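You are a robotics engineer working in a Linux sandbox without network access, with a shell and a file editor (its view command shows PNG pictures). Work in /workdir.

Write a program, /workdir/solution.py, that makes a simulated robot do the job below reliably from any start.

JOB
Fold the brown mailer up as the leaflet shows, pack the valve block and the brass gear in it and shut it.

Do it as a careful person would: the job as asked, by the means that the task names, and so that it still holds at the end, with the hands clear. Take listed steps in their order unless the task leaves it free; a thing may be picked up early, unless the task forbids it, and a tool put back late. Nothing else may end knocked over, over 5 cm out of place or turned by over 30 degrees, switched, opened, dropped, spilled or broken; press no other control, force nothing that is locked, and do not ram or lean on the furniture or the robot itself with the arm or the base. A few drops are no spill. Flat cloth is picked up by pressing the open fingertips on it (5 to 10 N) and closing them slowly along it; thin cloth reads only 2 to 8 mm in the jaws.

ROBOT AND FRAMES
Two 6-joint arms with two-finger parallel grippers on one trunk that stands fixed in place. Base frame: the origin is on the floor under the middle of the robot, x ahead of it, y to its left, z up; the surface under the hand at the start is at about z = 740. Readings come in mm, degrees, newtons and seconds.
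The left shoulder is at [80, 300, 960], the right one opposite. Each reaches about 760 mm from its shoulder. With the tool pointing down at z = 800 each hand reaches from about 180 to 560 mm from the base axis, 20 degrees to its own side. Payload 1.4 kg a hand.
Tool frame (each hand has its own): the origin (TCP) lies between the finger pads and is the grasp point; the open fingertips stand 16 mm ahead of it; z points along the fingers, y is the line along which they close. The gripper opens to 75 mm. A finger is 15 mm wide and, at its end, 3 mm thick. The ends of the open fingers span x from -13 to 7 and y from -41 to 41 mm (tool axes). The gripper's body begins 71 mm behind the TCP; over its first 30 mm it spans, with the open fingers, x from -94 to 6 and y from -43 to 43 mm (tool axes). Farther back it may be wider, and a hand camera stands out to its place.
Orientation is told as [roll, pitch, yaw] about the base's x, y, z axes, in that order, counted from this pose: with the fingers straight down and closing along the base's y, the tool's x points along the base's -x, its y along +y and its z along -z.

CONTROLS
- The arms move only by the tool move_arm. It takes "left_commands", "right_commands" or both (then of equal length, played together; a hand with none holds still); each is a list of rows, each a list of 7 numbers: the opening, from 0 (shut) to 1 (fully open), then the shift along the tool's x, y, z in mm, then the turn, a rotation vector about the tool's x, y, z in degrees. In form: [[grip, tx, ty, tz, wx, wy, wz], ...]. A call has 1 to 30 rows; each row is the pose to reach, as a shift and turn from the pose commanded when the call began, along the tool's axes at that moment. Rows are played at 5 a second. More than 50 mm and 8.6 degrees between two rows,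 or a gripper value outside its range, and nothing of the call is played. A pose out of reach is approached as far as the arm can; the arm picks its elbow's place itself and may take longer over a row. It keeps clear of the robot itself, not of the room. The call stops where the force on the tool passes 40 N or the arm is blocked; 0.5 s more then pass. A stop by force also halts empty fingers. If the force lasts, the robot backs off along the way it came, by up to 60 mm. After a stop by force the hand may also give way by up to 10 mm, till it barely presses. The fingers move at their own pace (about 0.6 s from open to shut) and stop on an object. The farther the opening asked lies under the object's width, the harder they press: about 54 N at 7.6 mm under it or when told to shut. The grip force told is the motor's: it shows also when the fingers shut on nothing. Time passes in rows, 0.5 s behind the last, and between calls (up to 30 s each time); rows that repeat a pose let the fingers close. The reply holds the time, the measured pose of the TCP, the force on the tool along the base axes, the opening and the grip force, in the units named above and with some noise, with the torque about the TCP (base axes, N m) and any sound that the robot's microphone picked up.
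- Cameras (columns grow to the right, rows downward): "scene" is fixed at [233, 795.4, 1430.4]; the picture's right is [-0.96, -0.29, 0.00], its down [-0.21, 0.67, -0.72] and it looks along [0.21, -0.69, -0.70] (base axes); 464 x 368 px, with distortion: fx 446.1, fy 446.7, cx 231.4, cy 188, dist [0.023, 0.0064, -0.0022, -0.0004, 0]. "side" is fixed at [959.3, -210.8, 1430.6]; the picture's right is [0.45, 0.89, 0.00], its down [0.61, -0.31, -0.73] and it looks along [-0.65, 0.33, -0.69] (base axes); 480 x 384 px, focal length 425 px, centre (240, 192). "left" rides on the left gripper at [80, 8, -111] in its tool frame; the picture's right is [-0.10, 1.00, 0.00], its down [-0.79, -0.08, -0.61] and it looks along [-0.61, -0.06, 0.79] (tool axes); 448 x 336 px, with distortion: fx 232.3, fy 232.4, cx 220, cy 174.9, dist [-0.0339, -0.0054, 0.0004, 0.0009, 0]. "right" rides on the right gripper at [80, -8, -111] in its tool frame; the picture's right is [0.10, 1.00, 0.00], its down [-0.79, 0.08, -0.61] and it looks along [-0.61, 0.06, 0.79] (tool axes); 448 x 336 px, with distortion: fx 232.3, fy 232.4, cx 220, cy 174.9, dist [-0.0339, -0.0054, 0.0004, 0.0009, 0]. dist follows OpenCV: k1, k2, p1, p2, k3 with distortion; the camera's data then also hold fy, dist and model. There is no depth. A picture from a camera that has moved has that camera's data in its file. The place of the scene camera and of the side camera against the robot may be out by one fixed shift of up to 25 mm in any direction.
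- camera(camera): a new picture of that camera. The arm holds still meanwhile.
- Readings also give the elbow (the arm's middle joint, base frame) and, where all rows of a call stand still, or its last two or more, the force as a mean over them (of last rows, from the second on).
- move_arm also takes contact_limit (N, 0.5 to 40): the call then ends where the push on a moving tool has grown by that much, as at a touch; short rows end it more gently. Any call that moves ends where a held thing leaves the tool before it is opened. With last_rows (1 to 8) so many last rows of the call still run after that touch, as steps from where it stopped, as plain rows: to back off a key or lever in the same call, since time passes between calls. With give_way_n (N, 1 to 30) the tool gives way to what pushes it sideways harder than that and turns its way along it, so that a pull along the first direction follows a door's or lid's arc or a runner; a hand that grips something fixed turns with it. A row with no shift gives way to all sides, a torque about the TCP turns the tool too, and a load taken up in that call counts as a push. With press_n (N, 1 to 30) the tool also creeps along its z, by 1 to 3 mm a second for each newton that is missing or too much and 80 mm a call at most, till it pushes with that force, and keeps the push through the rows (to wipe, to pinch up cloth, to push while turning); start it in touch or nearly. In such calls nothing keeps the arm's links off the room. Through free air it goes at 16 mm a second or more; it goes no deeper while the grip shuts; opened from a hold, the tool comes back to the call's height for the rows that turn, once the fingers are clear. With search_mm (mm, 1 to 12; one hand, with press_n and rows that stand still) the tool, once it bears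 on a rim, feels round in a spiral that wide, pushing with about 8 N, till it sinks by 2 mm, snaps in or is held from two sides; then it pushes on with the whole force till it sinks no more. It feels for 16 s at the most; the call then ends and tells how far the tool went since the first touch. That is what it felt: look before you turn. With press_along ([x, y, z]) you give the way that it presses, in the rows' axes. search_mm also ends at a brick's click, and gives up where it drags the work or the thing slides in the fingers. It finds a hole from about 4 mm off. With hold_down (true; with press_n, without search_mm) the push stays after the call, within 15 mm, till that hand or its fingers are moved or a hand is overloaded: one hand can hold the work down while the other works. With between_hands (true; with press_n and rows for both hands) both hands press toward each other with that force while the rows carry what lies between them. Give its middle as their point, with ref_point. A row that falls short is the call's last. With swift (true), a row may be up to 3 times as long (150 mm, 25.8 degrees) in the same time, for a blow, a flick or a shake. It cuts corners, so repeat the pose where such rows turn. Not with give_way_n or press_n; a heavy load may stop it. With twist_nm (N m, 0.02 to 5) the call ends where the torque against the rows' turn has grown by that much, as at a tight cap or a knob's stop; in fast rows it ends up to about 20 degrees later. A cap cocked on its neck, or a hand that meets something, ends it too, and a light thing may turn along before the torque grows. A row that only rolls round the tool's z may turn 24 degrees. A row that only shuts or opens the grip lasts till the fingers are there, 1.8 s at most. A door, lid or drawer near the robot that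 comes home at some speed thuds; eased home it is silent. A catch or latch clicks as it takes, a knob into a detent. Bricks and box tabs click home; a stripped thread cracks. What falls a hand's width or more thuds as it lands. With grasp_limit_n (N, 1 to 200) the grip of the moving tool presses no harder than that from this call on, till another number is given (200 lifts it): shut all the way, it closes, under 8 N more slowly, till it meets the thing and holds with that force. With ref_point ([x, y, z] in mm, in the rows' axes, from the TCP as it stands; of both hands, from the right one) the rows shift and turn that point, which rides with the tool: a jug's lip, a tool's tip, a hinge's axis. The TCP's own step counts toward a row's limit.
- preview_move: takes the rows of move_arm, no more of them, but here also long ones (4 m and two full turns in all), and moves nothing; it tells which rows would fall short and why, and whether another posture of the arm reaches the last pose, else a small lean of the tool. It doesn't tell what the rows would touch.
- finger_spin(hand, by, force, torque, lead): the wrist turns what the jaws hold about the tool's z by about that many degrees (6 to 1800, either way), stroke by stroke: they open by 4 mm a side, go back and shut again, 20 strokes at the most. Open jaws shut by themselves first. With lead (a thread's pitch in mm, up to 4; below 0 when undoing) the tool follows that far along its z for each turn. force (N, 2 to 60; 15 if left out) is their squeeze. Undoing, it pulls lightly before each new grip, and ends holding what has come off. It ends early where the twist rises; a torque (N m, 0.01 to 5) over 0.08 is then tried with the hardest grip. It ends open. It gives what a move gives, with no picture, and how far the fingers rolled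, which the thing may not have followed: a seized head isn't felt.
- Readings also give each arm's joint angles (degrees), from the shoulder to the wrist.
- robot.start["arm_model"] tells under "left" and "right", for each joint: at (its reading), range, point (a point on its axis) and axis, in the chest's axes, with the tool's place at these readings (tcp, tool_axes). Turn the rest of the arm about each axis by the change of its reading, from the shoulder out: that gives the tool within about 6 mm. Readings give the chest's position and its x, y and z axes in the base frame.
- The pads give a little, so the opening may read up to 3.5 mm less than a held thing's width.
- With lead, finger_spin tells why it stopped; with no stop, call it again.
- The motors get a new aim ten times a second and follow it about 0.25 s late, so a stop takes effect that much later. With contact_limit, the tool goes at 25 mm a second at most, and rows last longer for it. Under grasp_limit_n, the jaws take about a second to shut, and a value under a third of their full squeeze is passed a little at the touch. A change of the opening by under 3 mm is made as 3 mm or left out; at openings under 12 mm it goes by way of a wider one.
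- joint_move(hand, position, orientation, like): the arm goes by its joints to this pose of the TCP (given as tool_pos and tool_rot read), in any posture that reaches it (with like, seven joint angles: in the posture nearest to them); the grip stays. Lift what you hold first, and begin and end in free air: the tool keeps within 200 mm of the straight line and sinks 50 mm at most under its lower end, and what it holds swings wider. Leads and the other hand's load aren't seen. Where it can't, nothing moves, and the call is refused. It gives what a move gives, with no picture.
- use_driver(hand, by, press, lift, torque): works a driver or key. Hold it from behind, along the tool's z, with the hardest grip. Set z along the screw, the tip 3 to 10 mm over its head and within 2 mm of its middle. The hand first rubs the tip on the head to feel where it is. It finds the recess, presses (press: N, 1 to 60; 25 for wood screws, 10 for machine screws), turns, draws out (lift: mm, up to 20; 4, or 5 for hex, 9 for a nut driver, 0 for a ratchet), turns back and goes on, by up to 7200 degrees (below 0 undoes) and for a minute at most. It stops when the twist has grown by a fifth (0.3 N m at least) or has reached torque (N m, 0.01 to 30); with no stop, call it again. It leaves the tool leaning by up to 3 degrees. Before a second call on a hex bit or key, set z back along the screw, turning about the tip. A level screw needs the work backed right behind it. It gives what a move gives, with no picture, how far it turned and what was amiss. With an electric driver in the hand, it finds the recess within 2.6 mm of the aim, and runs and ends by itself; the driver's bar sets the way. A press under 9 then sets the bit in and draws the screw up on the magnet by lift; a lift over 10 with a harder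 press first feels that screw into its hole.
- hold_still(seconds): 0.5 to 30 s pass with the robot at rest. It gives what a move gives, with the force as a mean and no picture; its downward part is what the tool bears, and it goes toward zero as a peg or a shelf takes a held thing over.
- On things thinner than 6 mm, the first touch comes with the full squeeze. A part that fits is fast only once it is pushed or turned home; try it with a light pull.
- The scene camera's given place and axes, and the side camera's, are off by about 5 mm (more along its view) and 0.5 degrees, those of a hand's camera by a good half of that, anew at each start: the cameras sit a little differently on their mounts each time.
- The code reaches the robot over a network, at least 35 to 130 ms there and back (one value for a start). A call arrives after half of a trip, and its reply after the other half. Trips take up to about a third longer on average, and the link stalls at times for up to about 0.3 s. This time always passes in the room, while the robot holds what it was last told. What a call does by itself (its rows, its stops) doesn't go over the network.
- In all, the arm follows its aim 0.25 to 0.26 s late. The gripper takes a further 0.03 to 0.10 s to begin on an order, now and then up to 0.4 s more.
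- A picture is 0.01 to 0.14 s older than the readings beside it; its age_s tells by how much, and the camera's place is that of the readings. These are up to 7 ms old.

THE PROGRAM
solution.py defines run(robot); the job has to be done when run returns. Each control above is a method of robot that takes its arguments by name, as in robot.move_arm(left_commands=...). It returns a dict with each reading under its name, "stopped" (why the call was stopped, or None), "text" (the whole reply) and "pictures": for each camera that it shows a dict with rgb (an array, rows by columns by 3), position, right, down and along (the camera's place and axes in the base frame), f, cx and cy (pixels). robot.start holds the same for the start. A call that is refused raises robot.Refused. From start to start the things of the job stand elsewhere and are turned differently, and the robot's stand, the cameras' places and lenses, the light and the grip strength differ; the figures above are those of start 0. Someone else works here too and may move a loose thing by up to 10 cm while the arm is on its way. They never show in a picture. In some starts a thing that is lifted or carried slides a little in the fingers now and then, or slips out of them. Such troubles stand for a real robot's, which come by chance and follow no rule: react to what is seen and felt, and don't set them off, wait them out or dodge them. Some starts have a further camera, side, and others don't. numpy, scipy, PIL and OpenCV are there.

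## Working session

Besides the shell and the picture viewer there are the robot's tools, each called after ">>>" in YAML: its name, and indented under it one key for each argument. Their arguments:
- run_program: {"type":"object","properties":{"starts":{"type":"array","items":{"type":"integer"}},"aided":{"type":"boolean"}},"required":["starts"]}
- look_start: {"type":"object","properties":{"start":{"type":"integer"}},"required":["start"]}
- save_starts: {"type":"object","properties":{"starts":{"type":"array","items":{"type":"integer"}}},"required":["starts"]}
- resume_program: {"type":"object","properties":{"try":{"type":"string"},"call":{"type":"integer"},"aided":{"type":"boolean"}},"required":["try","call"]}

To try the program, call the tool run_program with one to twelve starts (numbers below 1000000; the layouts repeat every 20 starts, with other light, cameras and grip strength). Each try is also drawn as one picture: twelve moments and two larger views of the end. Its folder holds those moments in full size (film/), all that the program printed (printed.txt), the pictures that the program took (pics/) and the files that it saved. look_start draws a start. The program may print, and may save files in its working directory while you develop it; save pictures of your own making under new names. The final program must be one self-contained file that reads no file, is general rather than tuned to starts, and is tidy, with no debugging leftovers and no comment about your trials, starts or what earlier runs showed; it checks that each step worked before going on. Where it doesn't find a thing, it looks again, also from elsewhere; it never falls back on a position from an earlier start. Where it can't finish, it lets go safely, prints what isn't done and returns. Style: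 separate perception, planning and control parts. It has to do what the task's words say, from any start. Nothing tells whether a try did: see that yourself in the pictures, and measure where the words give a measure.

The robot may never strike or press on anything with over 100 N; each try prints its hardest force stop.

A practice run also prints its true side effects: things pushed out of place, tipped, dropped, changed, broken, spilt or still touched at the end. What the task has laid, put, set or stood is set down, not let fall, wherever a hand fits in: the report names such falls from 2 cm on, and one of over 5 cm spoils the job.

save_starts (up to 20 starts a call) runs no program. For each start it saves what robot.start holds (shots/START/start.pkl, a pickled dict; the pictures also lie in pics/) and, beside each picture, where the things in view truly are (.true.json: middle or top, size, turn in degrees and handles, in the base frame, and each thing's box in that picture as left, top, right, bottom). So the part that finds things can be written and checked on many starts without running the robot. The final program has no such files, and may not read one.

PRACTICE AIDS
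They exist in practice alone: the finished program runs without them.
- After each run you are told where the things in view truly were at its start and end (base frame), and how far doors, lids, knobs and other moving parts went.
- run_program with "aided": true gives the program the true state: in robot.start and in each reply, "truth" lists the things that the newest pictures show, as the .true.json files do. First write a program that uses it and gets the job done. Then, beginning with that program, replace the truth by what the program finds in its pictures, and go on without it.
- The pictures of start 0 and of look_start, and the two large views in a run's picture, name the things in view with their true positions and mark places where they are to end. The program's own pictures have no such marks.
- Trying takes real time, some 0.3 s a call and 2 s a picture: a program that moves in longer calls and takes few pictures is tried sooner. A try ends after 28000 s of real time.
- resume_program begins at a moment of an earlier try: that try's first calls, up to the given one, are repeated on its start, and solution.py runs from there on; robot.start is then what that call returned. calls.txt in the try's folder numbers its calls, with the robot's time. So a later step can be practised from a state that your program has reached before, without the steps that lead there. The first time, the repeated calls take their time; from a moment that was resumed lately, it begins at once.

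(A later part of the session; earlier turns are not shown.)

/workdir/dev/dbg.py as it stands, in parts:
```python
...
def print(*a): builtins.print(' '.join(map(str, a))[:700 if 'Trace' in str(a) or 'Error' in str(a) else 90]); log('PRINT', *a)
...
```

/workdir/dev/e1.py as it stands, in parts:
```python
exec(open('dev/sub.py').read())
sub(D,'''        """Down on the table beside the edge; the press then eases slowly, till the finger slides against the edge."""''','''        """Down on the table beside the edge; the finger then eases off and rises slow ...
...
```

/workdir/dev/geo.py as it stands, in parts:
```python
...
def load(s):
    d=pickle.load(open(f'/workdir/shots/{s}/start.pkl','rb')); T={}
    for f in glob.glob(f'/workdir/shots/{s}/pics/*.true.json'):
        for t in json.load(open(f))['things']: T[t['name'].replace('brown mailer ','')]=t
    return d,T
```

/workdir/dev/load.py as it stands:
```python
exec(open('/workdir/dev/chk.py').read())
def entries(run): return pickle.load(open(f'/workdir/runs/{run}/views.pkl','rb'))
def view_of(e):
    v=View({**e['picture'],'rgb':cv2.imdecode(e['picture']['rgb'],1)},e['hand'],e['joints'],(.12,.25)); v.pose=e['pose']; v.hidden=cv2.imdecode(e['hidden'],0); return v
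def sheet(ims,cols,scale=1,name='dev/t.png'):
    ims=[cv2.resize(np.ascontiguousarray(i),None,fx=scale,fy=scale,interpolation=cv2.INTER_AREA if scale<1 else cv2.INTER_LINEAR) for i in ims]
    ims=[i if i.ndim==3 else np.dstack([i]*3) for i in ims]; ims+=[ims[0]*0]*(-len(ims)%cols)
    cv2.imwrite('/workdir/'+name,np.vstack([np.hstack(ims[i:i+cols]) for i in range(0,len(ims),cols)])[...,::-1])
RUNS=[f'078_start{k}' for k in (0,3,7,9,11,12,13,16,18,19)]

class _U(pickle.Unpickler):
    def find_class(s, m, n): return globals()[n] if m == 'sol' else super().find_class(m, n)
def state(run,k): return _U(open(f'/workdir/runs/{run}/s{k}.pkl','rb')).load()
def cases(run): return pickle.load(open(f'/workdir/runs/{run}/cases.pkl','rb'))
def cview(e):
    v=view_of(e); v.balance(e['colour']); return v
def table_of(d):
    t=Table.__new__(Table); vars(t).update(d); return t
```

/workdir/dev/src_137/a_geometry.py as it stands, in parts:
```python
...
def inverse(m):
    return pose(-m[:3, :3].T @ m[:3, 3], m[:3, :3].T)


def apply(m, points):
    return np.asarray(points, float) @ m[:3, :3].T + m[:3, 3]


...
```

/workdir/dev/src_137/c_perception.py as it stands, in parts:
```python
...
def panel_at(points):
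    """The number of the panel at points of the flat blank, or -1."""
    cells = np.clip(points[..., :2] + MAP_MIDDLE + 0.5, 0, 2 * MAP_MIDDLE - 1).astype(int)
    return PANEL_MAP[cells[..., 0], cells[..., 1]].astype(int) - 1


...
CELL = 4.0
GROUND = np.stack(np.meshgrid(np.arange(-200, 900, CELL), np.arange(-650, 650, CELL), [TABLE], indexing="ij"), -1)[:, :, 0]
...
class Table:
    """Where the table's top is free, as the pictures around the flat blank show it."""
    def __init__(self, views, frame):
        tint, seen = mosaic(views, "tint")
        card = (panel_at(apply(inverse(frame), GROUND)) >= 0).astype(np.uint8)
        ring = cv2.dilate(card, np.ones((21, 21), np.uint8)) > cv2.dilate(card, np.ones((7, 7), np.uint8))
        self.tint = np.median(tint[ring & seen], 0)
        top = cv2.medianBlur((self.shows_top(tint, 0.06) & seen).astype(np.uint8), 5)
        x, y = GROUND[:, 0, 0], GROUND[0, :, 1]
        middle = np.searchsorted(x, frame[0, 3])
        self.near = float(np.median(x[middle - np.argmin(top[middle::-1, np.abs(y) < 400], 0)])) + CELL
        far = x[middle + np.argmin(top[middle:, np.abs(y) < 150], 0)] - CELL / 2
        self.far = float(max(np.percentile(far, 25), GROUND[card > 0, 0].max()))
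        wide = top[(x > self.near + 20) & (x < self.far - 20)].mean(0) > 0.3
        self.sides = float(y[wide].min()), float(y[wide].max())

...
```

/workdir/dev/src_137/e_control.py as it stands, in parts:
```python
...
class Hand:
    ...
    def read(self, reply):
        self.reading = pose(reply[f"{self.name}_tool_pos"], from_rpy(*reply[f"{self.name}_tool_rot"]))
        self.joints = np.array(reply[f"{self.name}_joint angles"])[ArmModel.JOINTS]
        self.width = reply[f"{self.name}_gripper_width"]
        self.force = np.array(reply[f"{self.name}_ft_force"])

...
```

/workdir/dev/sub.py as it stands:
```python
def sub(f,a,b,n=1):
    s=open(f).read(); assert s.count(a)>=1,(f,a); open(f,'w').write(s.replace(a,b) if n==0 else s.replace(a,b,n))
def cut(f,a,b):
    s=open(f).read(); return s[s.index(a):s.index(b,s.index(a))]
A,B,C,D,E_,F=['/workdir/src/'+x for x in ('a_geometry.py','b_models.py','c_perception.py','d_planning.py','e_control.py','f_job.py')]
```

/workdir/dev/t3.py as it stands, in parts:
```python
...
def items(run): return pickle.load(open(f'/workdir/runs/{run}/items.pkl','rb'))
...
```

```bash
cd /workdir && cat > dev/tb4.py <<'EOF'
exec(open('/workdir/dev/load.py').read())
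M={}
for n in ('','0','1'): M.update(pickle.load(open(f'/workdir/dev/mosaics{n}.pkl','rb')))
FAR={0:690,1:656,2:656,3:596,4:630,5:692,6:644,7:654,8:595,9:599,10:698,11:642,12:750,13:598,14:646,15:664,16:604,17:690,18:748,19:752}
x, y = GROUND[:, 0, 0], GROUND[0, :, 1]
order=sorted(M,key=lambda r:int(r.split('start')[1])%20)
if __name__=='__main__':
  for run in order:
    m=M[run]; k=int(run.split('start')[1])%20
    card = (panel_at(apply(inverse(m['frame']), GROUND)) >= 0).astype(np.uint8)
    near=cv2.dilate(card, np.ones((7, 7), np.uint8)); ring = cv2.dilate(card, np.ones((21, 21), np.uint8)) > near
    t=np.median(m['tint'][ring&m['seen']],0); d=np.linalg.norm(m['tint']-t,axis=-1); L=m['light']
    step=np.zeros_like(L); step[2:-2]=L[4:]-L[:-4]; step[near>0]=0; step[~m['seen']]=0
    band=(abs(y)<150); win=(x>FAR[k]-30)&(x<FAR[k]+45)
    s=step[win][:,band]; foot=x[win][s.argmax(0)]
    free=(x>m['frame'][0,3])[:,None]&(x<FAR[k]-25)[:,None]&band&(cv2.dilate(card,np.ones((11,11)))==0)
    i=np.searchsorted(x,foot)+2; dw=d[i,np.flatnonzero(band)]
    print(k,run[9:], 'foot',np.percentile(foot,[25,50]).round(),'step',np.percentile(s.max(0),[10,60]).round(2)*100,'free',(np.percentile(step[free],[99,100])*100).round(),'dtint',(np.percentile(dw,[60])*100).round(),(np.percentile(d[free],[90])*100).round())
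EOF
python3 dev/tb4.py | tr -d '[].' | tr -s ' '
```

```text
0 80 foot 684 686 step 58 80 free 11 29 dtint 10 2
0 40 foot 684 684 step 49 73 free 12 19 dtint 10 2
1 101 foot 656 660 step 61 72 free 6 9 dtint 10 2
1 61 foot 656 660 step 63 72 free 7 8 dtint 10 1
2 42 foot 656 660 step 63 70 free 11 46 dtint 10 1
2 82 foot 660 660 step 75 87 free 14 40 dtint 10 1
2 42 foot 656 660 step 59 68 free 10 13 dtint 10 1
3 83 foot 588 592 step 53 70 free 11 18 dtint 10 1
3 43 foot 588 592 step 53 68 free 14 22 dtint 10 2
4 84 foot 612 636 step 3 12 free 50 72 dtint 13 2
4 104 foot 617 636 step 2 10 free 52 70 dtint 13 2
4 44 foot 608 632 step 3 9 free 52 68 dtint 13 2
5 85 foot 696 696 step 60 90 free 72 100 dtint 10 15
5 45 foot 696 696 step 59 76 free 58 91 dtint 9 14
6 106 foot 644 648 step 60 69 free 92 129 dtint 9 1
6 66 foot 644 648 step 70 80 free 92 126 dtint 10 2
7 107 foot 656 656 step 21 74 free 18 27 dtint 11 1
7 67 foot 656 656 step 12 84 free 13 18 dtint 10 1
8 88 foot 592 596 step 53 65 free 9 13 dtint 9 1
8 108 foot 592 596 step 59 72 free 9 13 dtint 9 1
8 68 foot 596 596 step 61 71 free 9 14 dtint 9 1
9 49 foot 600 600 step 60 72 free 79 87 dtint 10 71
9 89 foot 600 600 step 63 71 free 81 89 dtint 10 69
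9 109 foot 600 600 step 64 73 free 100 106 dtint 10 72
9 49 foot 600 600 step 58 71 free 80 89 dtint 10 77
10 90 foot 700 704 step 68 78 free 9 11 dtint 10 1
10 50 foot 700 704 step 58 68 free 10 40 dtint 10 1
11 111 foot 640 640 step 68 82 free 13 22 dtint 10 1
11 71 foot 640 640 step 58 69 free 10 14 dtint 8 2
12 52 foot 748 752 step 56 74 free 15 21 dtint 10 2
12 92 foot 744 752 step 56 70 free 10 15 dtint 9 2
12 112 foot 748 752 step 51 66 free 11 20 dtint 10 2
12 52 foot 748 754 step 57 77 free 8 19 dtint 10 2
13 113 foot 596 600 step 61 73 free 13 20 dtint 9 1
13 73 foot 596 600 step 73 86 free 17 28 dtint 9 2
14 114 foot 648 652 step 63 72 free 57 112 dtint 10 5
14 74 foot 652 654 step 59 73 free 57 106 dtint 9 10
15 95 foot 671 700 step 7 70 free 11 22 dtint 10 2
15 55 foot 656 704 step 7 70 free 12 21 dtint 10 1
16 116 foot 604 604 step 62 75 free 19 24 dtint 10 2
16 76 foot 604 604 step 60 70 free 14 21 dtint 9 1
17 97 foot 692 692 step 70 86 free 42 55 dtint 10 1
17 57 foot 688 692 step 63 74 free 7 42 dtint 10 1
18 78 foot 744 752 step 64 76 free 6 20 dtint 10 2
18 98 foot 744 752 step 51 67 free 5 14 dtint 10 1
18 78 foot 744 748 step 60 73 free 5 7 dtint 10 2
19 119 foot 753 760 step 55 75 free 61 121 dtint 9 4
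19 79 foot 756 760 step 56 77 free 61 133 dtint 9 5
```

```bash
cd /workdir && python3 - <<'EOF'
exec(open('dev/sub.py').read())
sub(C,'''        far = x[middle + np.argmin(top[middle:, np.abs(y) < 150], 0)] - CELL / 2
        self.far = float(max(np.percentile(far, 25), GROUND[card > 0, 0].max()))
''','''        taken = ((np.linalg.norm(tint - self.tint, axis=-1) > 0.055) & (beside == 0)).astype(np.uint8)
        taken[-1] = 1
        broad = cv2.morphologyEx(cv2.medianBlur(taken, 3), cv2.MORPH_OPEN, np.ones((1, 35)))  # wider than any item
        self.far = float(np.percentile(x[middle + np.argmax(broad[middle:, np.abs(y) < 150], 0)], 25))
''')
sub(C,'''        ring = cv2.dilate(card, np.ones((21, 21), np.uint8)) > cv2.dilate(card, np.ones((7, 7), np.uint8))
        self.tint = np.median(tint[ring & seen], 0)
''','''        beside, around = (cv2.dilate(card, np.ones((size, size))) for size in (7, 21))
        self.tint = np.median(tint[(around > beside) & seen], 0)
''')
EOF
cat > dev/tb5.py <<'EOF'
__name__='x'
exec(open('/workdir/dev/tb4.py').read())
res={}
for run in order:
    m=M[run]; mosaic=lambda v,l:(m['tint'],m['seen']); t=Table(None,m['frame'])
    res.setdefault(int(run.split('start')[1])%20,[]).append(f'{t.near:.0f}/{t.far:.0f}/{t.sides[0]:.0f},{t.sides[1]:.0f}')
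for k,v in res.items(): print(k,FAR[k],*v)
EOF
python3 dev/tb5.py
```

```text
0 690 224/680/-466,646 224/680/-466,646
1 656 176/652/-566,626 176/652/-566,630
2 656 176/652/-614,582 176/652/-614,578 176/652/-614,582
3 596 128/588/-518,646 128/588/-518,646
4 630 128/596/-466,646 128/596/-466,646 128/596/-466,646
5 692 224/692/-518,646 224/692/-518,646
6 644 176/640/-650,530 176/640/-650,530
7 654 176/652/-650,530 176/652/-650,530
8 595 128/592/-562,626 128/592/-562,626 128/596/-566,626
9 599 128/596/-650,526 128/596/-650,526 128/596/-650,526 128/596/-650,526
10 698 224/692/-566,630 224/692/-566,630
11 642 176/636/-614,578 176/640/-614,578
12 750 272/740/-566,626 276/740/-566,626 276/744/-566,626 272/740/-566,630
13 598 124/596/-566,622 128/596/-566,626
14 646 172/644/-518,646 172/648/-518,646
15 664 224/696/-466,646 224/700/-466,646
16 604 128/600/-650,526 124/604/-650,526
17 690 224/688/-566,630 224/688/-566,630
18 748 276/740/-566,634 276/740/-566,630 276/740/-566,634
19 752 272/748/-466,646 272/752/-466,646
```

```bash
cd /workdir && ls src dev | head -150 && sed -n 85,135p src/d_planning.py
```

```text
dev:
an1.py
an2.py
an3.py
an4.py
base.py
blank.png
build.sh
c1.py
c2.py
c3.py
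c4.py
c5.py
c6.py
calib.pkl
cast.py
chk.py
d1.py
d2.py
d20.py
d21.py
d22.py
d23.py
d24.py
d25.py
d26.py
dbg.py
dbg_old.py
design.py
design2.py
design3.py
dry.py
e1.py
e2.py
e3.py
e4.py
e5.py
e6.py
e7.py
fit0.py
fm.py
geo.py
lay.py
lg.sh
load.py
m_scene0.png
m_scene1.png
m_side.png
m_side0.png
m_side1.png
mont.py
mosaics.pkl
mosaics0.pkl
mosaics1.pkl
old_job.py
p1.py
p10.py
p11.py
p12.py
p13.py
p14.py
p15.py
p16.py
p17.py
p18.py
p19.py
p2.py
p3.py
p4.py
p5.py
p6.py
p7.py
p8.py
p9.py
pp.py
probe.py
q1.py
q2.py
q3.py
s0_left.png
s0_right.png
s0_scene.png
s0_side.png
se.sh
seq.py
sl.py
solution_103.py
solution_113.py
src_091
src_094
src_101
src_103
src_105
src_113
src_126
src_137
src_c10
st.py
states.py
sub.py
sum.py
t.png
t1.py
t2.py
t3.py
t30.py
t31.py
t4.py
t5.py
t6.py
t7.py
t8.py
tb.py
tb2.py
tb3.py
tb4.py
tb5.py
unused.py
v1.py
v2.py
v2d.py
v3.py
x1.py
x10.py
x11.py
x12.py
x13.py
x14.py
x15.py
x16.py
x17.py
x18.py
x2.py
x3.py
x4.py
x40.py
x41.py
x42.py
x43.py
x44.py
x45.py
x46.py
x5.py
x50.py
x51.py
x52.py
x53.py
x54.py
x55.py
x56.py
        beside, thrust = self.length + 6, min(self.thrust[0], 9)
        path = [self.way(beside, 10), self.way(beside, ABOVE_TABLE - 4, (0, -5))]
        path += [self.way(self.length, ABOVE_TABLE - 4 * share, (-thrust, -5 * share)) for share in np.linspace(1, 0, 10)]
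        return path + [self.on_edge(np.degrees(rise / self.length)) for rise in np.linspace(0, 5, 19)]

    def on_edge(self, angle, share=1.0):
        """The fingertip bears on the edge, along the flap; friction carries the flap."""
        along = share * np.interp(angle, (20, 45), self.thrust)
        across = share * min(1, angle / 13) * self.moment / self.length
        push = -along * cos(angle) - across * sin(angle), across * cos(angle) - along * sin(angle)
        rot = from_rotvec(angle * self.sway) @ self.rot
        return self.way(self.length * cos(angle), ABOVE_TABLE + self.length * sin(angle), push, rot=rot)

    def on_pad(self, angle, **more):
        """The edge of the raised flap lies against the finger's pad."""
        across = self.moment / self.length
        along = np.interp(angle, (25, 60), (1.2, 0)) * across
        push = -along * cos(angle) - across * sin(angle), across * cos(angle) - along * sin(angle)
        return self.way(self.length * cos(angle) + CARD / 2 * sin(angle), self.length * sin(angle) - 16, push, **more)

    def on_face(self, angle, lever, moment, **more):
        force = moment / lever
        return self.way(lever * cos(angle) + CARD / 2 * sin(angle), CARD / 2 * (1 - cos(angle)) + lever * sin(angle),
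                        (-force * sin(angle), force * cos(angle)), **more)


WALL_MOMENT = CREASE_MOMENT * 2 * EAR_HINGE
FRONT = Flap(np.array([-HALF_DEPTH, 28, 0]), -X, WALL, WALL_MOMENT, (14, 10.5), finger_attitude(-90, -2, -7), -1, 52, -0.12 * X)
FLAT_FRONT = FRONT._replace(thrust=(11, 11), sway=0.45 * Y - 0.2 * X)  # the pad stays on the edge only if the finger turns with it
BACK_EAR = Flap(np.array([83, EAR_HINGE, 0]), Y, EAR, CREASE_MOMENT * 58, (6.5, 6.5), finger_attitude(0, 8, 6), 1)
SIDE_WALL = Flap(np.array([0, HALF_WIDTH, 0]), Y, 129.8, CREASE_MOMENT * 115, (6.5, 5), finger_attitude(0, 25, 5), 1)


def holding(u, v, tilt=35.0, back=8.0):
    """Shut fingertips on the card; the hand is narrow along u."""
    return fingertip_at((u, v, CARD + 5 * sin(tilt) + 3 * sin(back)), finger_attitude(-90, tilt, -back))


class Hold(NamedTuple):
    """Shut fingertips press on the card; the hand comes in from a way point."""
    way: Way
    force: float
    back: float = 90.0
    aside: tuple = (0, 0, 0)

    @property
    def entry(self):
        return withdrawn(self.way, self.back).shifted(self.aside)


HOLD_FOR_BACK = Hold(holding(15, 15, 35, 19), 16)
```

```bash
cd /workdir && grep -n "def raise_front_wall" -A60 src/f_job.py; grep -n "def lift_edge" -A75 src/e_control.py
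```

```text
289:    def raise_front_wall(self):
290-        def act():
291-            self.centre(span_for_front(self.body.table))
292-            self.hold("right", HOLD_FOR_FRONT)
293-            if self.angles["front"] > 18:
294-                self.expect({"front": 90, "left front ear": -38, "right front ear": -38})
295-                self.push_front_wall("left")
296-            else:
297-                self.expect({"front": 30})
298-                self.lift_edge("left", FLAT_FRONT, 20)
299-                self.lift_edge("left", FRONT, 55)
300-
301-        self.fold("raising the front wall", "front", act, 76, 68, 10)
302-
303-    def finish_back_wall(self):
304-        """An ear that is bent far in meets the side wall soon after the back wall has passed upright."""
305-        def act():
306-            self.centre(span_for_lid(self.body.table))
307-            self.hold("right", HOLD_OUTSIDE)
308-            self.expect({"back": 55, "lid": 0})
309-            self.push_lid("left", 118 if self.angles["left back ear"] < 37 else 98)
310-
311-        self.fold("raising the back wall", "back", act, 44, 38)
312-
313-    def fold_ears(self, hand):
314-        def act(wall):
315-            self.centre()
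316-            self.hold(OTHER[hand], HOLD_ASIDE)
317-            self.expect({f"{hand} {wall} ear": 88, wall: self.angles[wall] - 12})
318-            self.fold_ear(hand, wall)
319-
320-        for wall in ("back", "front"):
321-            self.fold(f"folding the {hand} {wall} ear in", f"{hand} {wall} ear", lambda: act(wall), 68, 55, 4)
322-
323-    def square_front_wall(self):
324-        def act():
325-            self.centre()
326-            self.hold("left", HOLD_ASIDE)
327-            self.expect({"front": 90})
328-            self.nudge_front_wall("right")
329-
330-        self.fold("standing the front wall upright", "front", act, 85, 80)
331-
332-    def lock_side(self, hand):
333-        """The left side is rolled while the right hand holds the back wall up; the left side then serves to hold the box."""
334-        parts = [f"{hand} {part}" for part in SIDE_PARTS]
335-        sprung = {**dict.fromkeys(parts, 50), "back": max(self.angles["back"], 55)}
336-        locked = dict.fromkeys(sprung, 90)
337-
338-        def rolled():
339-            outer, rim, inner = (self.angles[part] for part in parts)
340-            return outer > 80 and rim + inner > 150
341-
342-        def lift():
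343-            if hand == "left":
344-                self.hold("right", HOLD_ASIDE)
345-            self.expect(dict(zip(parts, (10, 10))))
346-            self.lift_edge(hand, SIDE_WALL, 15)
347-            self.lift_edge(hand, SIDE_WALL, 48)
348-
349-        def roll():
290:    def lift_edge(self, hand, flap, angle):
291-        """Catches the edge of a flap and lifts it. After a small lift it rests off the table, which gives a surer catch."""
292-        self.travel(hand, flap.way(flap.length + 6, 55, across=15), flap.way(flap.length + 6, 20))
293-        self.move(hand, *flap.catching(), step=4)
294-        self.move(hand, *lift_path(flap, angle), step=7)
295-        self.move(hand, *release_path(flap, angle))
296-        self.travel(hand, self.here(hand).shifted(8 * flap.outward + (0, 20, 40)))
297-
298-    def lift_by_ear(self, hand):
299-        path = ear_lift_path(hand, self.body[hand].model, self.body.table, self.mailer.frame)
300-        if path is None:
301-            raise Trouble("the hand can't reach the back wall's ear")
302-        self.travel(hand, *path[:2])
303-        self.move(hand, path[2], *[path[3]] * 5, grasp_limit_n=200)
304-        self.move(hand, *path[4:], path[-1], *slack(path[:6:-1]))
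305-        self.move(hand, *[self.here(hand)._replace(opening=62)] * 3)
306-        self.travel(hand, withdrawn(self.here(hand), 70))
307-
308-    def push_lid(self, hand, to):
309-        path = sweep(at_back_wall, max(self.mailer.angles["back"] - 12, 9), to)
310-        entry = slack(path)[0]
311-        self.travel(hand, entry.shifted((-30, 130, 40)), entry.shifted((-6, 100, 0)))
312-        self.move(hand, entry, *path[1:], path[-1])
313-        self.move(hand, *slack(sweep(at_back_wall, to, sprung_back(to) - 8)))
314-        self.travel(hand, self.here(hand).shifted((0, 100, 0)), self.here(hand).shifted((-30, 130, 20)))
315-
316-    def push_front_wall(self, hand):
317-        """Folds the front wall nearly onto the floor, so that it springs back to upright."""
318-        start = self.mailer.angles["front"]
319-        entry = slack([at_front_wall(start)])[0]
320-        self.travel(hand, entry.shifted((-10, 0, 90)), entry.shifted((-10, 0, 15)))
321-        self.move(hand, entry.shifted(-10 * X), entry, *sweep(at_front_wall, start, 132))
322-        for angle in range(137, 162, 4):
323-            self.move(hand, at_front_wall(angle - 2), at_front_wall(angle))
324-            if np.linalg.norm(self.body[hand].force) > (22 if angle > 155 else 30):
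325-                break
326-        self.move(hand, *slack(sweep(at_front_wall, angle, 80)))
327-        self.travel(hand, self.here(hand).shifted((0, 10, 70)))
328-
329-    def nudge_front_wall(self, hand):
330-        path = sweep(nudging_front_wall, min(self.mailer.angles["front"] - 15, 55), 96)
331-        self.travel(hand, withdrawn(path[0], 70).shifted(30 * Z), withdrawn(path[0], 10).shifted(15 * Z))
332-        self.move(hand, *path, path[-1])
333-        self.move(hand, *slack(path[::-3]), withdrawn(slack(path)[1], 60))
334-
335-    def fold_ear(self, hand, wall, to=170):
336-        def way_at(angle):
337-            return at_ear(wall, stands - np.interp(angle, (110, 160), (0, 10 if wall == "front" else 4)), angle)
338-
339-        stands, start = self.mailer.angles[wall], self.mailer.angles[f"{hand} {wall} ear"]
340-        entry = slack([way_at(start)])[0]
341-        behind = -(18 if wall == "front" else 12) * ear_pose(wall, stands, start)[:3, 2]
342-        self.travel(hand, withdrawn(entry, 90).shifted(behind + 30 * Z), withdrawn(entry, 35).shifted(behind))
343-        self.move(hand, entry.shifted(behind), entry, *sweep(way_at, start, to), way_at(to))
344-        self.move(hand, *slack(sweep(way_at, to, 80)))
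345-        self.travel(hand, withdrawn(self.here(hand), 90))
346-
347-    # ---- side walls
348-
349-    def hold_back_wall(self, hand):
350-        """Takes the back wall by its ear and turns it nearly upright."""
351-        start = self.mailer.angles["back"]
352-        self.travel(hand, on_back_ear(start, 40, 80), on_back_ear(start, 40, 40))
353-        self.move(hand, on_back_ear(start, 40))
354-        self.move(hand, *[on_back_ear(start)] * 5, grasp_limit_n=200)
355-        self.keep(hand, on_back_ear)
356-        self.turn_back_wall(76)
357-
358-    def turn_back_wall(self, to):
359-        """If a hand holds the back wall, it turns it. Past upright, the lid's wing would hinder a rolling side."""
360-        for hand in HANDS:
361-            if self.holding(hand, on_back_ear):
362-                self.move(hand, *sweep(lambda angle: on_back_ear(angle).pushing(-np.interp(angle, (40, 70), (4, 12)) * Z),
363-                                       self.mailer.angles["back"], to))
364-                self.keep(hand, on_back_ear)
365-                self.mailer = self.mailer.folded({"back": to})
```

```bash
cd /workdir && sed -n 1,84p src/d_planning.py; sed -n 135,215p src/d_planning.py
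```

```text
# ======================================================================
# Planning: tool poses for the left hand in the mailer's frame; the right hand mirrors them
# ======================================================================

MIRROR = np.diag([1.0, -1.0, 1.0, 1.0])


def attitude(lean, swing=0.0, spin=0.0):
    """The hand leans outward by lean, that lean is swung toward the robot, and the hand spins about its fingers."""
    return turn(Z, swing) @ turn(X, -lean) @ from_rpy(0, 0, spin)


class Way(NamedTuple):
    """A way point: the tool's pose, the opening, and the force with which a point of the tool pushes."""
    pose: np.ndarray
    opening: float
    force: np.ndarray = np.zeros(3)
    point: np.ndarray = TIP

    def shifted(self, shift):
        return self._replace(pose=pose(shift) @ self.pose)

    def pushing(self, force):
        return self._replace(force=np.array(force, float))

    def toward(self, other, share):
        rot = between(self.pose, other.pose, share)[:3, :3]
        opening, force, point, place = (a + share * (b - a) for a, b in zip(
            (*self[1:], apply(self.pose, self.point)), (*other[1:], apply(other.pose, other.point))))
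        return Way(pose(place - rot @ point, rot), opening, force, point)


def fingertip_at(place, rot, opening=0.0, finger=1):
    """The way point that puts the inner edge of one fingertip at a place."""
    point = TIP + finger * opening / 2 * Y
    return Way(pose(np.array(place, float) - rot @ point, rot), opening, point=point)


def placed(hand, frame, path):
    """A path planned for the left hand, for this hand in the base frame."""
    flip = np.eye(4) if hand == "left" else MIRROR
    return [Way(frame @ flip @ way.pose @ flip, way.opening, (frame @ flip)[:3, :3] @ way.force, apply(flip, way.point))
            for way in path]


def unplaced(hand, frame, way):
    """The reverse of placed, for one way point."""
    flip = np.eye(4) if hand == "left" else MIRROR
    return placed(hand, flip @ inverse(frame) @ flip, [way])[0]


def withdrawn(way, distance):
    """A way point drawn back along the fingers."""
    return way.shifted(-distance * way.pose[:3, 2])


CREASE_MOMENT = 1.95  # N mm for each mm of a crease's length
ABOVE_TABLE = 2.0


def finger_attitude(heading, tilt, lean):
    """The fingers close along a heading; the hand leans along it, and tilts across it to its camera's side."""
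    return turn(Z, heading) @ turn(X, -lean) @ turn(Y, -tilt) @ from_rpy(0, 0, 0)


class Flap(NamedTuple):
    """A flap that lies flat and is lifted by its edge with the inner face of one open finger."""
    hinge: np.ndarray
    outward: np.ndarray
    length: float
    moment: float
    thrust: tuple  # along the flap, while it is low and once it is high
    rot: np.ndarray
    finger: int
    opening: float = OPENING
    sway: np.ndarray = np.zeros(3)  # how the hand turns for each degree that the flap rises

    def way(self, reach, height, push=(0, 0), across=0.0, rot=None, opening=None):
        place = self.hinge + reach * self.outward + height * Z + across * Y
        way = fingertip_at(place, self.rot if rot is None else rot, self.opening if opening is None else opening, self.finger)
        return way.pushing(push[0] * self.outward + push[1] * Z)

    def catching(self):
        """Down on the table beside the edge; the finger then eases off and rises slowly, so that it slides against the edge."""
HOLD_FOR_BACK = Hold(holding(15, 15, 35, 19), 16)
HOLD_FOR_FRONT = Hold(holding(36, 0, 37, -20), 16, 90, (-30, 0, 20))
HOLD_ASIDE = Hold(fingertip_at((0, 42, CARD + 2.5), finger_attitude(0, 18, 14)), 14, 120, (0, 30, 0))
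HOLD_TO_RIGHT = Hold(holding(15, 140, 25, 0), 4)
HOLD_OUTSIDE = Hold(fingertip_at((15, 151, CARD + 2.5), finger_attitude(0, 10, 26)), 16)


def _posts(*posts, opening=0.0):
    return [Way(pose(place, finger_attitude(*angles)), opening) for place, angles in posts]


STATION = pose((370, 0, TABLE))  # the frame of the poses that don't depend on where the mailer lies
REST, *LOOKOUTS = _posts(((-60, 300, 200), (-45, 10, 0)), ((15, 220, 215), (-26, 7, 0)), ((-40, 260, 205), (-122, 8, 11)))
SURVEY = _posts(((-25, 205, 130), (-100, 25, -35)), ((55, 0, 120), (-90, 10, 5)), ((15, 140, 130), (-40, 40, 60)),
                ((-50, 40, 175), (55, -10, 50)), ((-65, 30, 155), (40, 30, 5)), ((45, 95, 100), (45, 35, -5)),
                ((40, 75, 135), (55, -20, -5)))
SEARCH = _posts(((30, 370, 215), (0, 10, 0)), ((110, 340, 200), (5, 28, 0)), ((-60, 380, 220), (0, -8, 0)),
                ((100, 170, 210), (-10, 22, 0)))
OVER_BOX = _posts(((-40, 150, 150), (-80, 5, 0)), ((-14, 22, 105), (-90, -7, 0)), opening=OPENING)  # in the mailer's frame
SHELF_FRONT, SHELF_TOP = 175.0, 865.0


def intrusion(way, table):
    """How far a hand would reach into the robot's own shelf, or past the free top of the table, where the leaflet leans."""
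    x, y, z = apply(way.pose, np.vstack(hand_parts(way.opening) + [CAMERA_STICK])).T
    depth = np.minimum(SHELF_FRONT - x, SHELF_TOP - z)
    if table:
        depth = np.maximum(depth, np.minimum(x - 0.4 * (z - TABLE) - table.far, 320 - np.abs(y)))
    return depth.max()


def feasible(arm, table, path):
    """Whether an arm reaches these way points with room to spare."""
    joints = arm.middle
    for way in path:
        joints, miss = arm.solve(way.pose, joints)
        if miss > 0.5 or np.abs(joints[:, None] - arm.range).min() < 4 or intrusion(way, table) > -6:
            return False
        if np.linalg.norm(arm.chain(joints)[1][3] - arm.points[1]) > arm.stretch - 8:
            return False
    return True


def clear_of(mailer, way):
    """Whether a hand keeps off the borders of the mailer's raised panels."""
    borders = edge_points(mailer.stacked())
    borders = apply(inverse(way.pose), borders[borders[:, 2] > TABLE + 10])
    return not any(((borders > part.min(0) - 6) & (borders < part.max(0) + 6)).all(1).any()
                   for part in hand_parts(way.opening) + [CAMERA_STICK])


WORK_SPAN = (369.0, 391.0)  # the mailer's distance at which the hands have room and reach


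def span_for_back(table):
    """Where the flat blank has room between the robot and the leaflet."""
    farthest = min(table.far - 303, 350)
    return max(farthest - 30, min(farthest - 16, 268)), farthest


def span_for_front(table):
    """Where the front wall's edge stands out over the table's edge, or else leaves room for a finger on the table."""
    if table.near > 260:
        return 348, min(table.near + 106, 376)
    nearest = max(348, table.near + 130)
    return nearest, nearest + 28


def span_for_lid(table):
    """Where a hand gets in between the half raised lid and the leaflet."""
    farthest = min(table.far - 280, 370)
    return farthest - 22, farthest


class Purchase(NamedTuple):
    """Where shut fingertips bear on the blank's rim to slide it: they come down at the mouth and move in to the seat."""
    mouth: tuple
    seat: tuple
    attitudes: tuple
```

```bash
cd /workdir && cat dev/lg.sh dev/x60.py dev/build.sh; dev/lg.sh 137_start108 3 4 | cut -c1-220 | head -70
```

```text
#!/bin/bash
# dev/lg.sh RUN_startN [from-step] [to-step]: concise log
sed -n "/=== ${2:-0} /,/=== ${3:-99} /p" /workdir/runs/$1/log.txt | grep -v "^  ~\|SIGHT\|{'stops so far[^}]*} None" | sed "s/ [lr][fb]e[=:][-0-9?/]*//g; s/(the readings.*//; s/ out of reach, approached as far as the arm can//; s/'stops so far[^}]*//; s/ a=/ /; s/the force on the tool passed its limit//" | cut -c1-${W:-150}
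TRUTH = False
FIRST, LAST = 3, 3
#!/bin/bash
# dev/build.sh [experiment file] [state pickle]: builds solution.py
cd /workdir
cat src/[a-z]_*.py > solution.py
if [ -n "$1" ]; then
  cat dev/dbg.py >> solution.py
  if [ -n "$2" ]; then echo "STATE='$(base64 -w0 $2)'" >> solution.py; fi
  cat $1 >> solution.py
fi
python3 -c "import solution"
=== 3 front wall call 171 t=283
#185 t=308 SEE5 361.0 -1.0 y-0.6 t0 B=40? | err [-0.6  0.3 -0.2] B:34/40 0.56 1s 
  #191 EXTRA act:2079>lift_edge:1561 {'left hand': 'row 3 (row 3: the arm would meet the other arm; short by 5.0 mm and 3.0 degrees)'} None
PRINT raising the front wall: left hand: row 3 (row 3: the arm would meet the other arm; short by 5.0 mm and 3.0 degrees)
#211 t=357 SEE6 358.6 0.2 y-0.8 t0 F=3? B=35? | err [-1.8  0.3 -0.3]  0.53 6s 
  #217 EXTRA act:2079>lift_edge:1561 {'left hand': 'row 3 (row 3: the arm would meet the other arm; short by 5.0 mm and 2.0 degrees)'} None
PRINT raising the front wall: left hand: row 3 (row 3: the arm would meet the other arm; short by 5.0 mm and 2.0 degrees)
#237 t=406 SEE7 357.4 0.6 y-0.8 t0 F=7? B=35? | err [-2.   0.4 -0.2]  0.56 6s 
  #243 EXTRA act:2079>lift_edge:1561 {'left hand': 'row 3 (row 3: the arm would meet the other arm; short by 4.0 mm and 2.0 degrees)'} None
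PRINT raising the front wall: left hand: row 3 (row 3: the arm would meet the other arm; short by 4.0 mm and 2.0 degrees)
#263 t=454 SEE8 356.6 0.4 y-0.8 t0 F=10? B=35? | err [-1.8  0.1 -0.3]  0.55 6s 
  #269 EXTRA act:2079>lift_edge:1561 {'left hand': 'row 3 (row 3: the arm would meet the other arm; short by 5.0 mm and 2.0 degrees)'} None
PRINT raising the front wall: left hand: row 3 (row 3: the arm would meet the other arm; short by 5.0 mm and 2.0 degrees)
#289 t=502 SEE9 355.4 0.0 y-0.9 t0 F=11? B=35? | err [-1.9  0.6 -0.2]  0.56 6s 
  #295 EXTRA act:2079>lift_edge:1561 {'left hand': 'row 3 (row 3: the arm would meet the other arm; short by 5.0 mm and 2.0 degrees)'} None
PRINT raising the front wall: left hand: row 3 (row 3: the arm would meet the other arm; short by 5.0 mm and 2.0 degrees)
#315 t=549 SEE10 354.4 0.2 y-0.9 t0 F=12? B=36? | err [-1.8  0.4 -0.3]  0.54 5s 
  #321 EXTRA act:2079>lift_edge:1561 {'left hand': 'row 3 (row 3: the arm would meet the other arm; short by 6.0 mm and 3.0 degrees)'} None
PRINT raising the front wall: left hand: row 3 (row 3: the arm would meet the other arm; short by 6.0 mm and 3.0 degrees)
#341 t=598 SEE11 353.8 0.8 y-1.1 t0 F=13? B=36? | err [-1.9 -0.3 -0.2]  0.57 6s 
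  #347 EXTRA act:2079>lift_edge:1561 {'left hand': 'row 3 (row 3: the arm would meet the other arm; short by 6.0 mm and 3.0 degrees)'} None
PRINT raising the front wall: left hand: row 3 (row 3: the arm would meet the other arm; short by 6.0 mm and 3.0 degrees)
#367 t=646 SEE12 352.4 1.0 y-0.9 t0 F=14? B=36? | err [-1.6  0.2 -0.3] F:25/14 0.53 6s 
#388 t=684 SEE13 352.2 1.2 y-1.1 t0 F=89 B=36 | err [-1.2  2.2 -0.1]  0.61 4s 
=== 4 back wall upright call 391 t=689
```

```bash
cd /workdir && sed -n 1,289p src/e_control.py
```

```text
# ======================================================================
# Control
# ======================================================================

BRISK = dict(step=35, spin=6.5)


class Trouble(Exception):
    """A step did not go as planned."""


class Slip(Trouble):
    """The fingers lost touch with what was between them."""


def row_named(text, last):
    """The row of a call that a reply's text speaks of."""
    row = re.search(r"rows? (\d+)", text)
    return min(int(row[1]), last) if row else last


class Hand:
    """One arm: what it last read and what it was last told."""

    def __init__(self, name, start):
        self.name = name
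        self.model = ArmModel(start["arm_model"][name], np.array(start["chest position"]))
        self.calibration, self.card_colour = Calibration(self.model), np.zeros(2)
        self.read(start)
        self.halt(min(self.width, OPENING))

    def read(self, reply):
        self.reading = pose(reply[f"{self.name}_tool_pos"], from_rpy(*reply[f"{self.name}_tool_rot"]))
        self.joints = np.array(reply[f"{self.name}_joint angles"])[ArmModel.JOINTS]
        self.width = reply[f"{self.name}_gripper_width"]
        self.force = np.array(reply[f"{self.name}_ft_force"])

    @property
    def pose(self):
        """Where the tool truly is."""
        return self.calibration.correction(self.joints) @ self.reading

    @property
    def lag(self):
        """From where the pushing point of the tool is to where it should be."""
        return apply(self.aim.pose, self.aim.point) - apply(self.pose, self.aim.point)

    def halt(self, opening):
        """The command now stands where the tool is."""
        self.command, self.aim, self.adrift = self.reading, Way(self.pose, opening), False
        self.aimed_joints, self.heading = self.joints + self.calibration.offsets(self.joints), np.zeros(6)

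    def command_for(self, way):
        """The pose to command next: it makes up for calibration, friction and the force wanted, as far as a row can."""
        goal = inverse(self.calibration.base) @ way.pose
        joints = self.model.solve(goal, self.aimed_joints)[0]
        self.heading = np.clip(self.heading + (joints - self.aimed_joints) / 0.4, -1, 1)
        lead = (self.model.FRICTION * self.heading - self.calibration.offsets(joints)
                + self.model.deflection(joints, apply(goal, way.point), way.force))
        self.aim, self.aimed_joints = way, joints
        wanted = self.model.chain(joints + lead)[0] @ inverse(self.model.chain(joints)[0]) @ goal
        change = motion_vector(inverse(self.command) @ wanted)
        return between(self.command, wanted, 1 / max(1, np.linalg.norm(change[:3]) / 49, np.linalg.norm(change[3:]) / 8.3))


class Body:
    """Moves the hands through true poses and takes pictures."""

    def __init__(self, robot):
        self.robot = robot
        self.hands = {name: Hand(name, robot.start) for name in HANDS}
        self.clicked, self.table = False, None

    def __getitem__(self, name):
        return self.hands[name]

    def _take_in(self, reply):
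        for hand in self.hands.values():
            hand.read(reply)
        self.clicked |= "click" in str(reply.get("heard"))

    def _rows(self, paths, step, spin):
        """Paths of equal length, cut in step into way points of one row each."""
        rows = [{name: self[name].aim for name in paths}]
        for ways in zip(*paths.values()):
            last, count = rows[-1], 1
            for name, way in zip(paths, ways):
                change = motion_vector(inverse(last[name].pose) @ way.pose)
                count = max(count, np.linalg.norm(change[:3]) / step, np.linalg.norm(change[3:]) / spin,
                            np.linalg.norm(way.force - last[name].force) / 4)
            count = int(np.ceil(count))
            rows += [{name: last[name].toward(way, k / count) for name, way in zip(paths, ways)}
                     for k in range(1, count + 1)]
        return rows[1:]

    def _play(self, rows, **options):
        """One call of the robot."""
        commands = {name: [self[name].command] for name in rows[0]}
        for name, told in commands.items():
            hand, options[f"{name}_commands"] = self[name], []
            for row in rows:
                hand.command = hand.command_for(row[name])
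                told.append(hand.command)
                grip = float(np.clip(row[name].opening / OPENING, 0, 1))
                options[f"{name}_commands"].append([grip] + motion_vector(inverse(told[0]) @ hand.command).tolist())
        try:
            reply = self.robot.move_arm(**options)
        except self.robot.Refused as refusal:
            self._ended_at(commands, 0)
            raise Trouble(f"a move was refused ({refusal})") from None
        self._take_in(reply)
        if reply["stopped"]:
            for name in commands:
                self[name].halt(self[name].aim.opening)
                self[name].adrift = True
            raise (Slip if "left the tool" in reply["stopped"] else Trouble)(reply["stopped"])
        for key, text in reply.items():
            if "out of reach" in key:
                self._ended_at(commands, row_named(text, len(rows)))
                raise Trouble(f"{key}: {text}")

    def _ended_at(self, commands, row):
        """The robot keeps the command of that row, or one near it."""
        for name, told in commands.items():
            self[name].halt(self[name].aim.opening)
            self[name].command, self[name].adrift = told[row], row > 0

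    def anchor(self, name):
        """In free air: makes the robot's command the one that is reckoned with here."""
        hand = self[name]
        try:
            self._take_in(self.robot.joint_move(hand=name, position=hand.command[:3, 3].tolist(),
                                                orientation=to_rpy(hand.command[:3, :3]).tolist()))
        except self.robot.Refused:
            hand.command = hand.command @ inverse(hand.aim.pose) @ hand.pose
        hand.adrift = False

    def follow(self, paths, step=10.0, spin=5.0, carrying=False, **options):
        """Plays a path for each hand named; step and spin limit the mm and degrees of a row."""
        rows = self._rows(paths, step, spin)
        for name in paths:
            if max(intrusion(row[name], self.table) for row in rows) > max(intrusion(self[name].aim, self.table), 0) + 1:
                raise Trouble("there is no room for the hand")
        while rows:
            played = 30
            try:
                self._play(rows[:played], **options)
            except Slip as slip:
                if carrying:
                    raise
                played = row_named(str(slip), min(len(rows), played) - 1)
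                rows[played:] = self._rows({name: [row[name] for row in rows[played:]] for name in paths}, step, spin)
            rows = rows[played:]

    def move(self, name, *path, **options):
        self.follow({name: path}, **options)

    def look(self, name):
        """A picture from one hand's camera."""
        own = self[name]
        view = View(self.robot.camera(camera=name)["pictures"][name], name, own.joints, own.card_colour)
        view.pose = own.calibration.camera(view.joints, view.reported)
        for hand in self.hands.values():
            parts = [apply(hand.pose, part) for part in hand_parts(hand.width)]
            view.hide(parts[:-1] if hand is own else parts + hand.model.links(hand.joints), 6)
        return view


class Worker:
    """The motions of the job. They are planned in the frame of self.mailer, which is what was last seen."""

    def __init__(self, body):
        self.body, self.mailer = body, None
        self.holds = {}  # hand -> (what it holds by, the way point that it keeps)

    # ---- moving and holding

    @property
    def idle(self):
        return [hand for hand in HANDS if hand not in self.holds]

    def move(self, hand, *path, **options):
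        """Plays a path planned in the mailer's frame; a hand that holds the mailer pushes against it."""
        paths = {hand: placed(hand, self.mailer.frame, path)}
        if OTHER[hand] in self.holds:
            hold = self.holds[OTHER[hand]][1]
            pushes = [way.force * (1, 1, 0) for way in paths[hand]]
            paths[OTHER[hand]] = [hold.pushing(hold.force - min(0.85 * np.linalg.norm(push), 8) * unit(push)) for push in pushes]
        self.body.follow(paths, **options)

    def travel(self, hand, *path):
        self.move(hand, *path, **BRISK)

    def here(self, hand):
        """The way point that a hand aims at, in the mailer's frame."""
        return unplaced(hand, self.mailer.frame, self.body[hand].aim).pushing((0, 0, 0))

    def post(self, hands, *ways):
        self.body.follow({hand: placed(hand, STATION, ways) for hand in hands}, **BRISK)

    def rest(self, *hands):
        away = [hand for hand in hands if not np.allclose(self.body[hand].aim.pose, placed(hand, STATION, [REST])[0].pose)]
        if away:
            self.post(away, REST)
        for hand in hands:
            if self.body[hand].adrift:
                self.body.anchor(hand)

    def keep(self, hand, by):
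        self.holds[hand] = by, self.body[hand].aim

    def holding(self, hand, by):
        return hand in self.holds and self.holds[hand][0] is by

    def hold(self, hand, hold):
        """One hand presses on the card; the other is left free, at rest."""
        if not self.holding(hand, hold):
            self.free_hands()
            self.travel(hand, hold.entry, withdrawn(hold.way, 90), withdrawn(hold.way, 12))
            self.move(hand, hold.way, hold.way.pushing(-hold.force * Z))
            self.keep(hand, hold)

    def let_go(self, hand):
        by, way = self.holds.pop(hand)[0], self.here(hand)
        if isinstance(by, Hold):
            self.move(hand, way, way.shifted(8 * Z))
            self.travel(hand, withdrawn(way.shifted(8 * Z), 90))
        else:
            self.move(hand, way, way, *[way._replace(opening=36)] * 3)
            self.travel(hand, self.here(hand).shifted((-10, 0, 35)), self.here(hand).shifted((-30, 0, 80)))

    def free_hands(self):
        for hand in list(self.holds):
            self.let_go(hand)
        self.rest(*HANDS)

    def insist(self, hand, way):
        """Pushes harder for as long as the fingers stay short of a way point."""
        for gain in (1.4, 1.8, 2.3):
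            if self.body[hand].lag @ unit(self.body[hand].aim.force) > 1:
                self.move(hand, *[way.pushing(gain * way.force)] * 2)

    def edge_away(self, hand, *shifts):
        """Makes the first of these shifts that the arm can make."""
        for shift in shifts:
            try:
                return self.body.move(hand, *[self.body[hand].aim.shifted(shift)] * 2, step=20)
            except Trouble:
                continue

    def back_off(self):
        """After a trouble: both hands stop pushing, then each opens, draws back along its fingers and rises."""
        with suppress(Trouble):
            self.body.follow({hand: slack([self.body[hand].aim] * 3) for hand in HANDS})
        for hand in sorted(HANDS, key=lambda name: name in self.holds):
            self.holds.pop(hand, None)
            arm, aside = self.body[hand], SIDE[hand] * Y
            if arm.pose[2, 3] < TABLE + 195 or abs(arm.pose[1, 3]) < 150:
                arm.aim = Way(arm.aim.pose, min(max(arm.width + 12, 30), OPENING) if arm.width > 1.5 else 0.0)
                back = 10 * Z - 70 * arm.pose[:3, 2]
                self.edge_away(hand, 0 * Z)
                self.edge_away(hand, back, back * (0, 1, 1), 20 * X + 50 * aside + 50 * Z, 50 * aside)
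                rise = max(TABLE + 150 - arm.pose[2, 3], 0) * Z
                self.edge_away(hand, rise, rise + 60 * aside)
            self.rest(hand)

    # ---- sliding the mailer

    def slide_blank(self, goal):
        """The tabs give the better purchase, but may lie near the items. The notches rise with the back wall."""
        purchases = [BETWEEN_TABS] + ([NOTCH] if self.mailer.angles["back"] < 5 else [])
        for purchase in purchases[::1 if abs(self.mailer.frame[1, 3]) < 80 else -1]:
            paths = {hand: sliding(hand, self.body[hand].model, self.body.table, purchase, self.mailer.frame, goal) for hand in HANDS}
            if None not in paths.values():
                break
        else:
            raise Trouble("the hands can't reach the mailer")
        for part, pace in ((slice(2), BRISK), (slice(2, -1), dict(step=7)), (slice(-1, None), BRISK)):
            self.body.follow({hand: path[part] for hand, path in paths.items()}, **pace)

    def slide_box(self, hand, goal):
        """One hand takes the front wall and slides the box to a frame."""
        self.hold_front_wall(hand, 0)
        self.body.move(hand, *[placed(hand, between(self.mailer.frame, goal, share), [on_front_wall(0)])[0] for share in (0.5, 1, 1)])
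        self.mailer = Mailer(goal, self.mailer.angles)
        self.let_go(hand)

    # ---- front and back walls, ears
```

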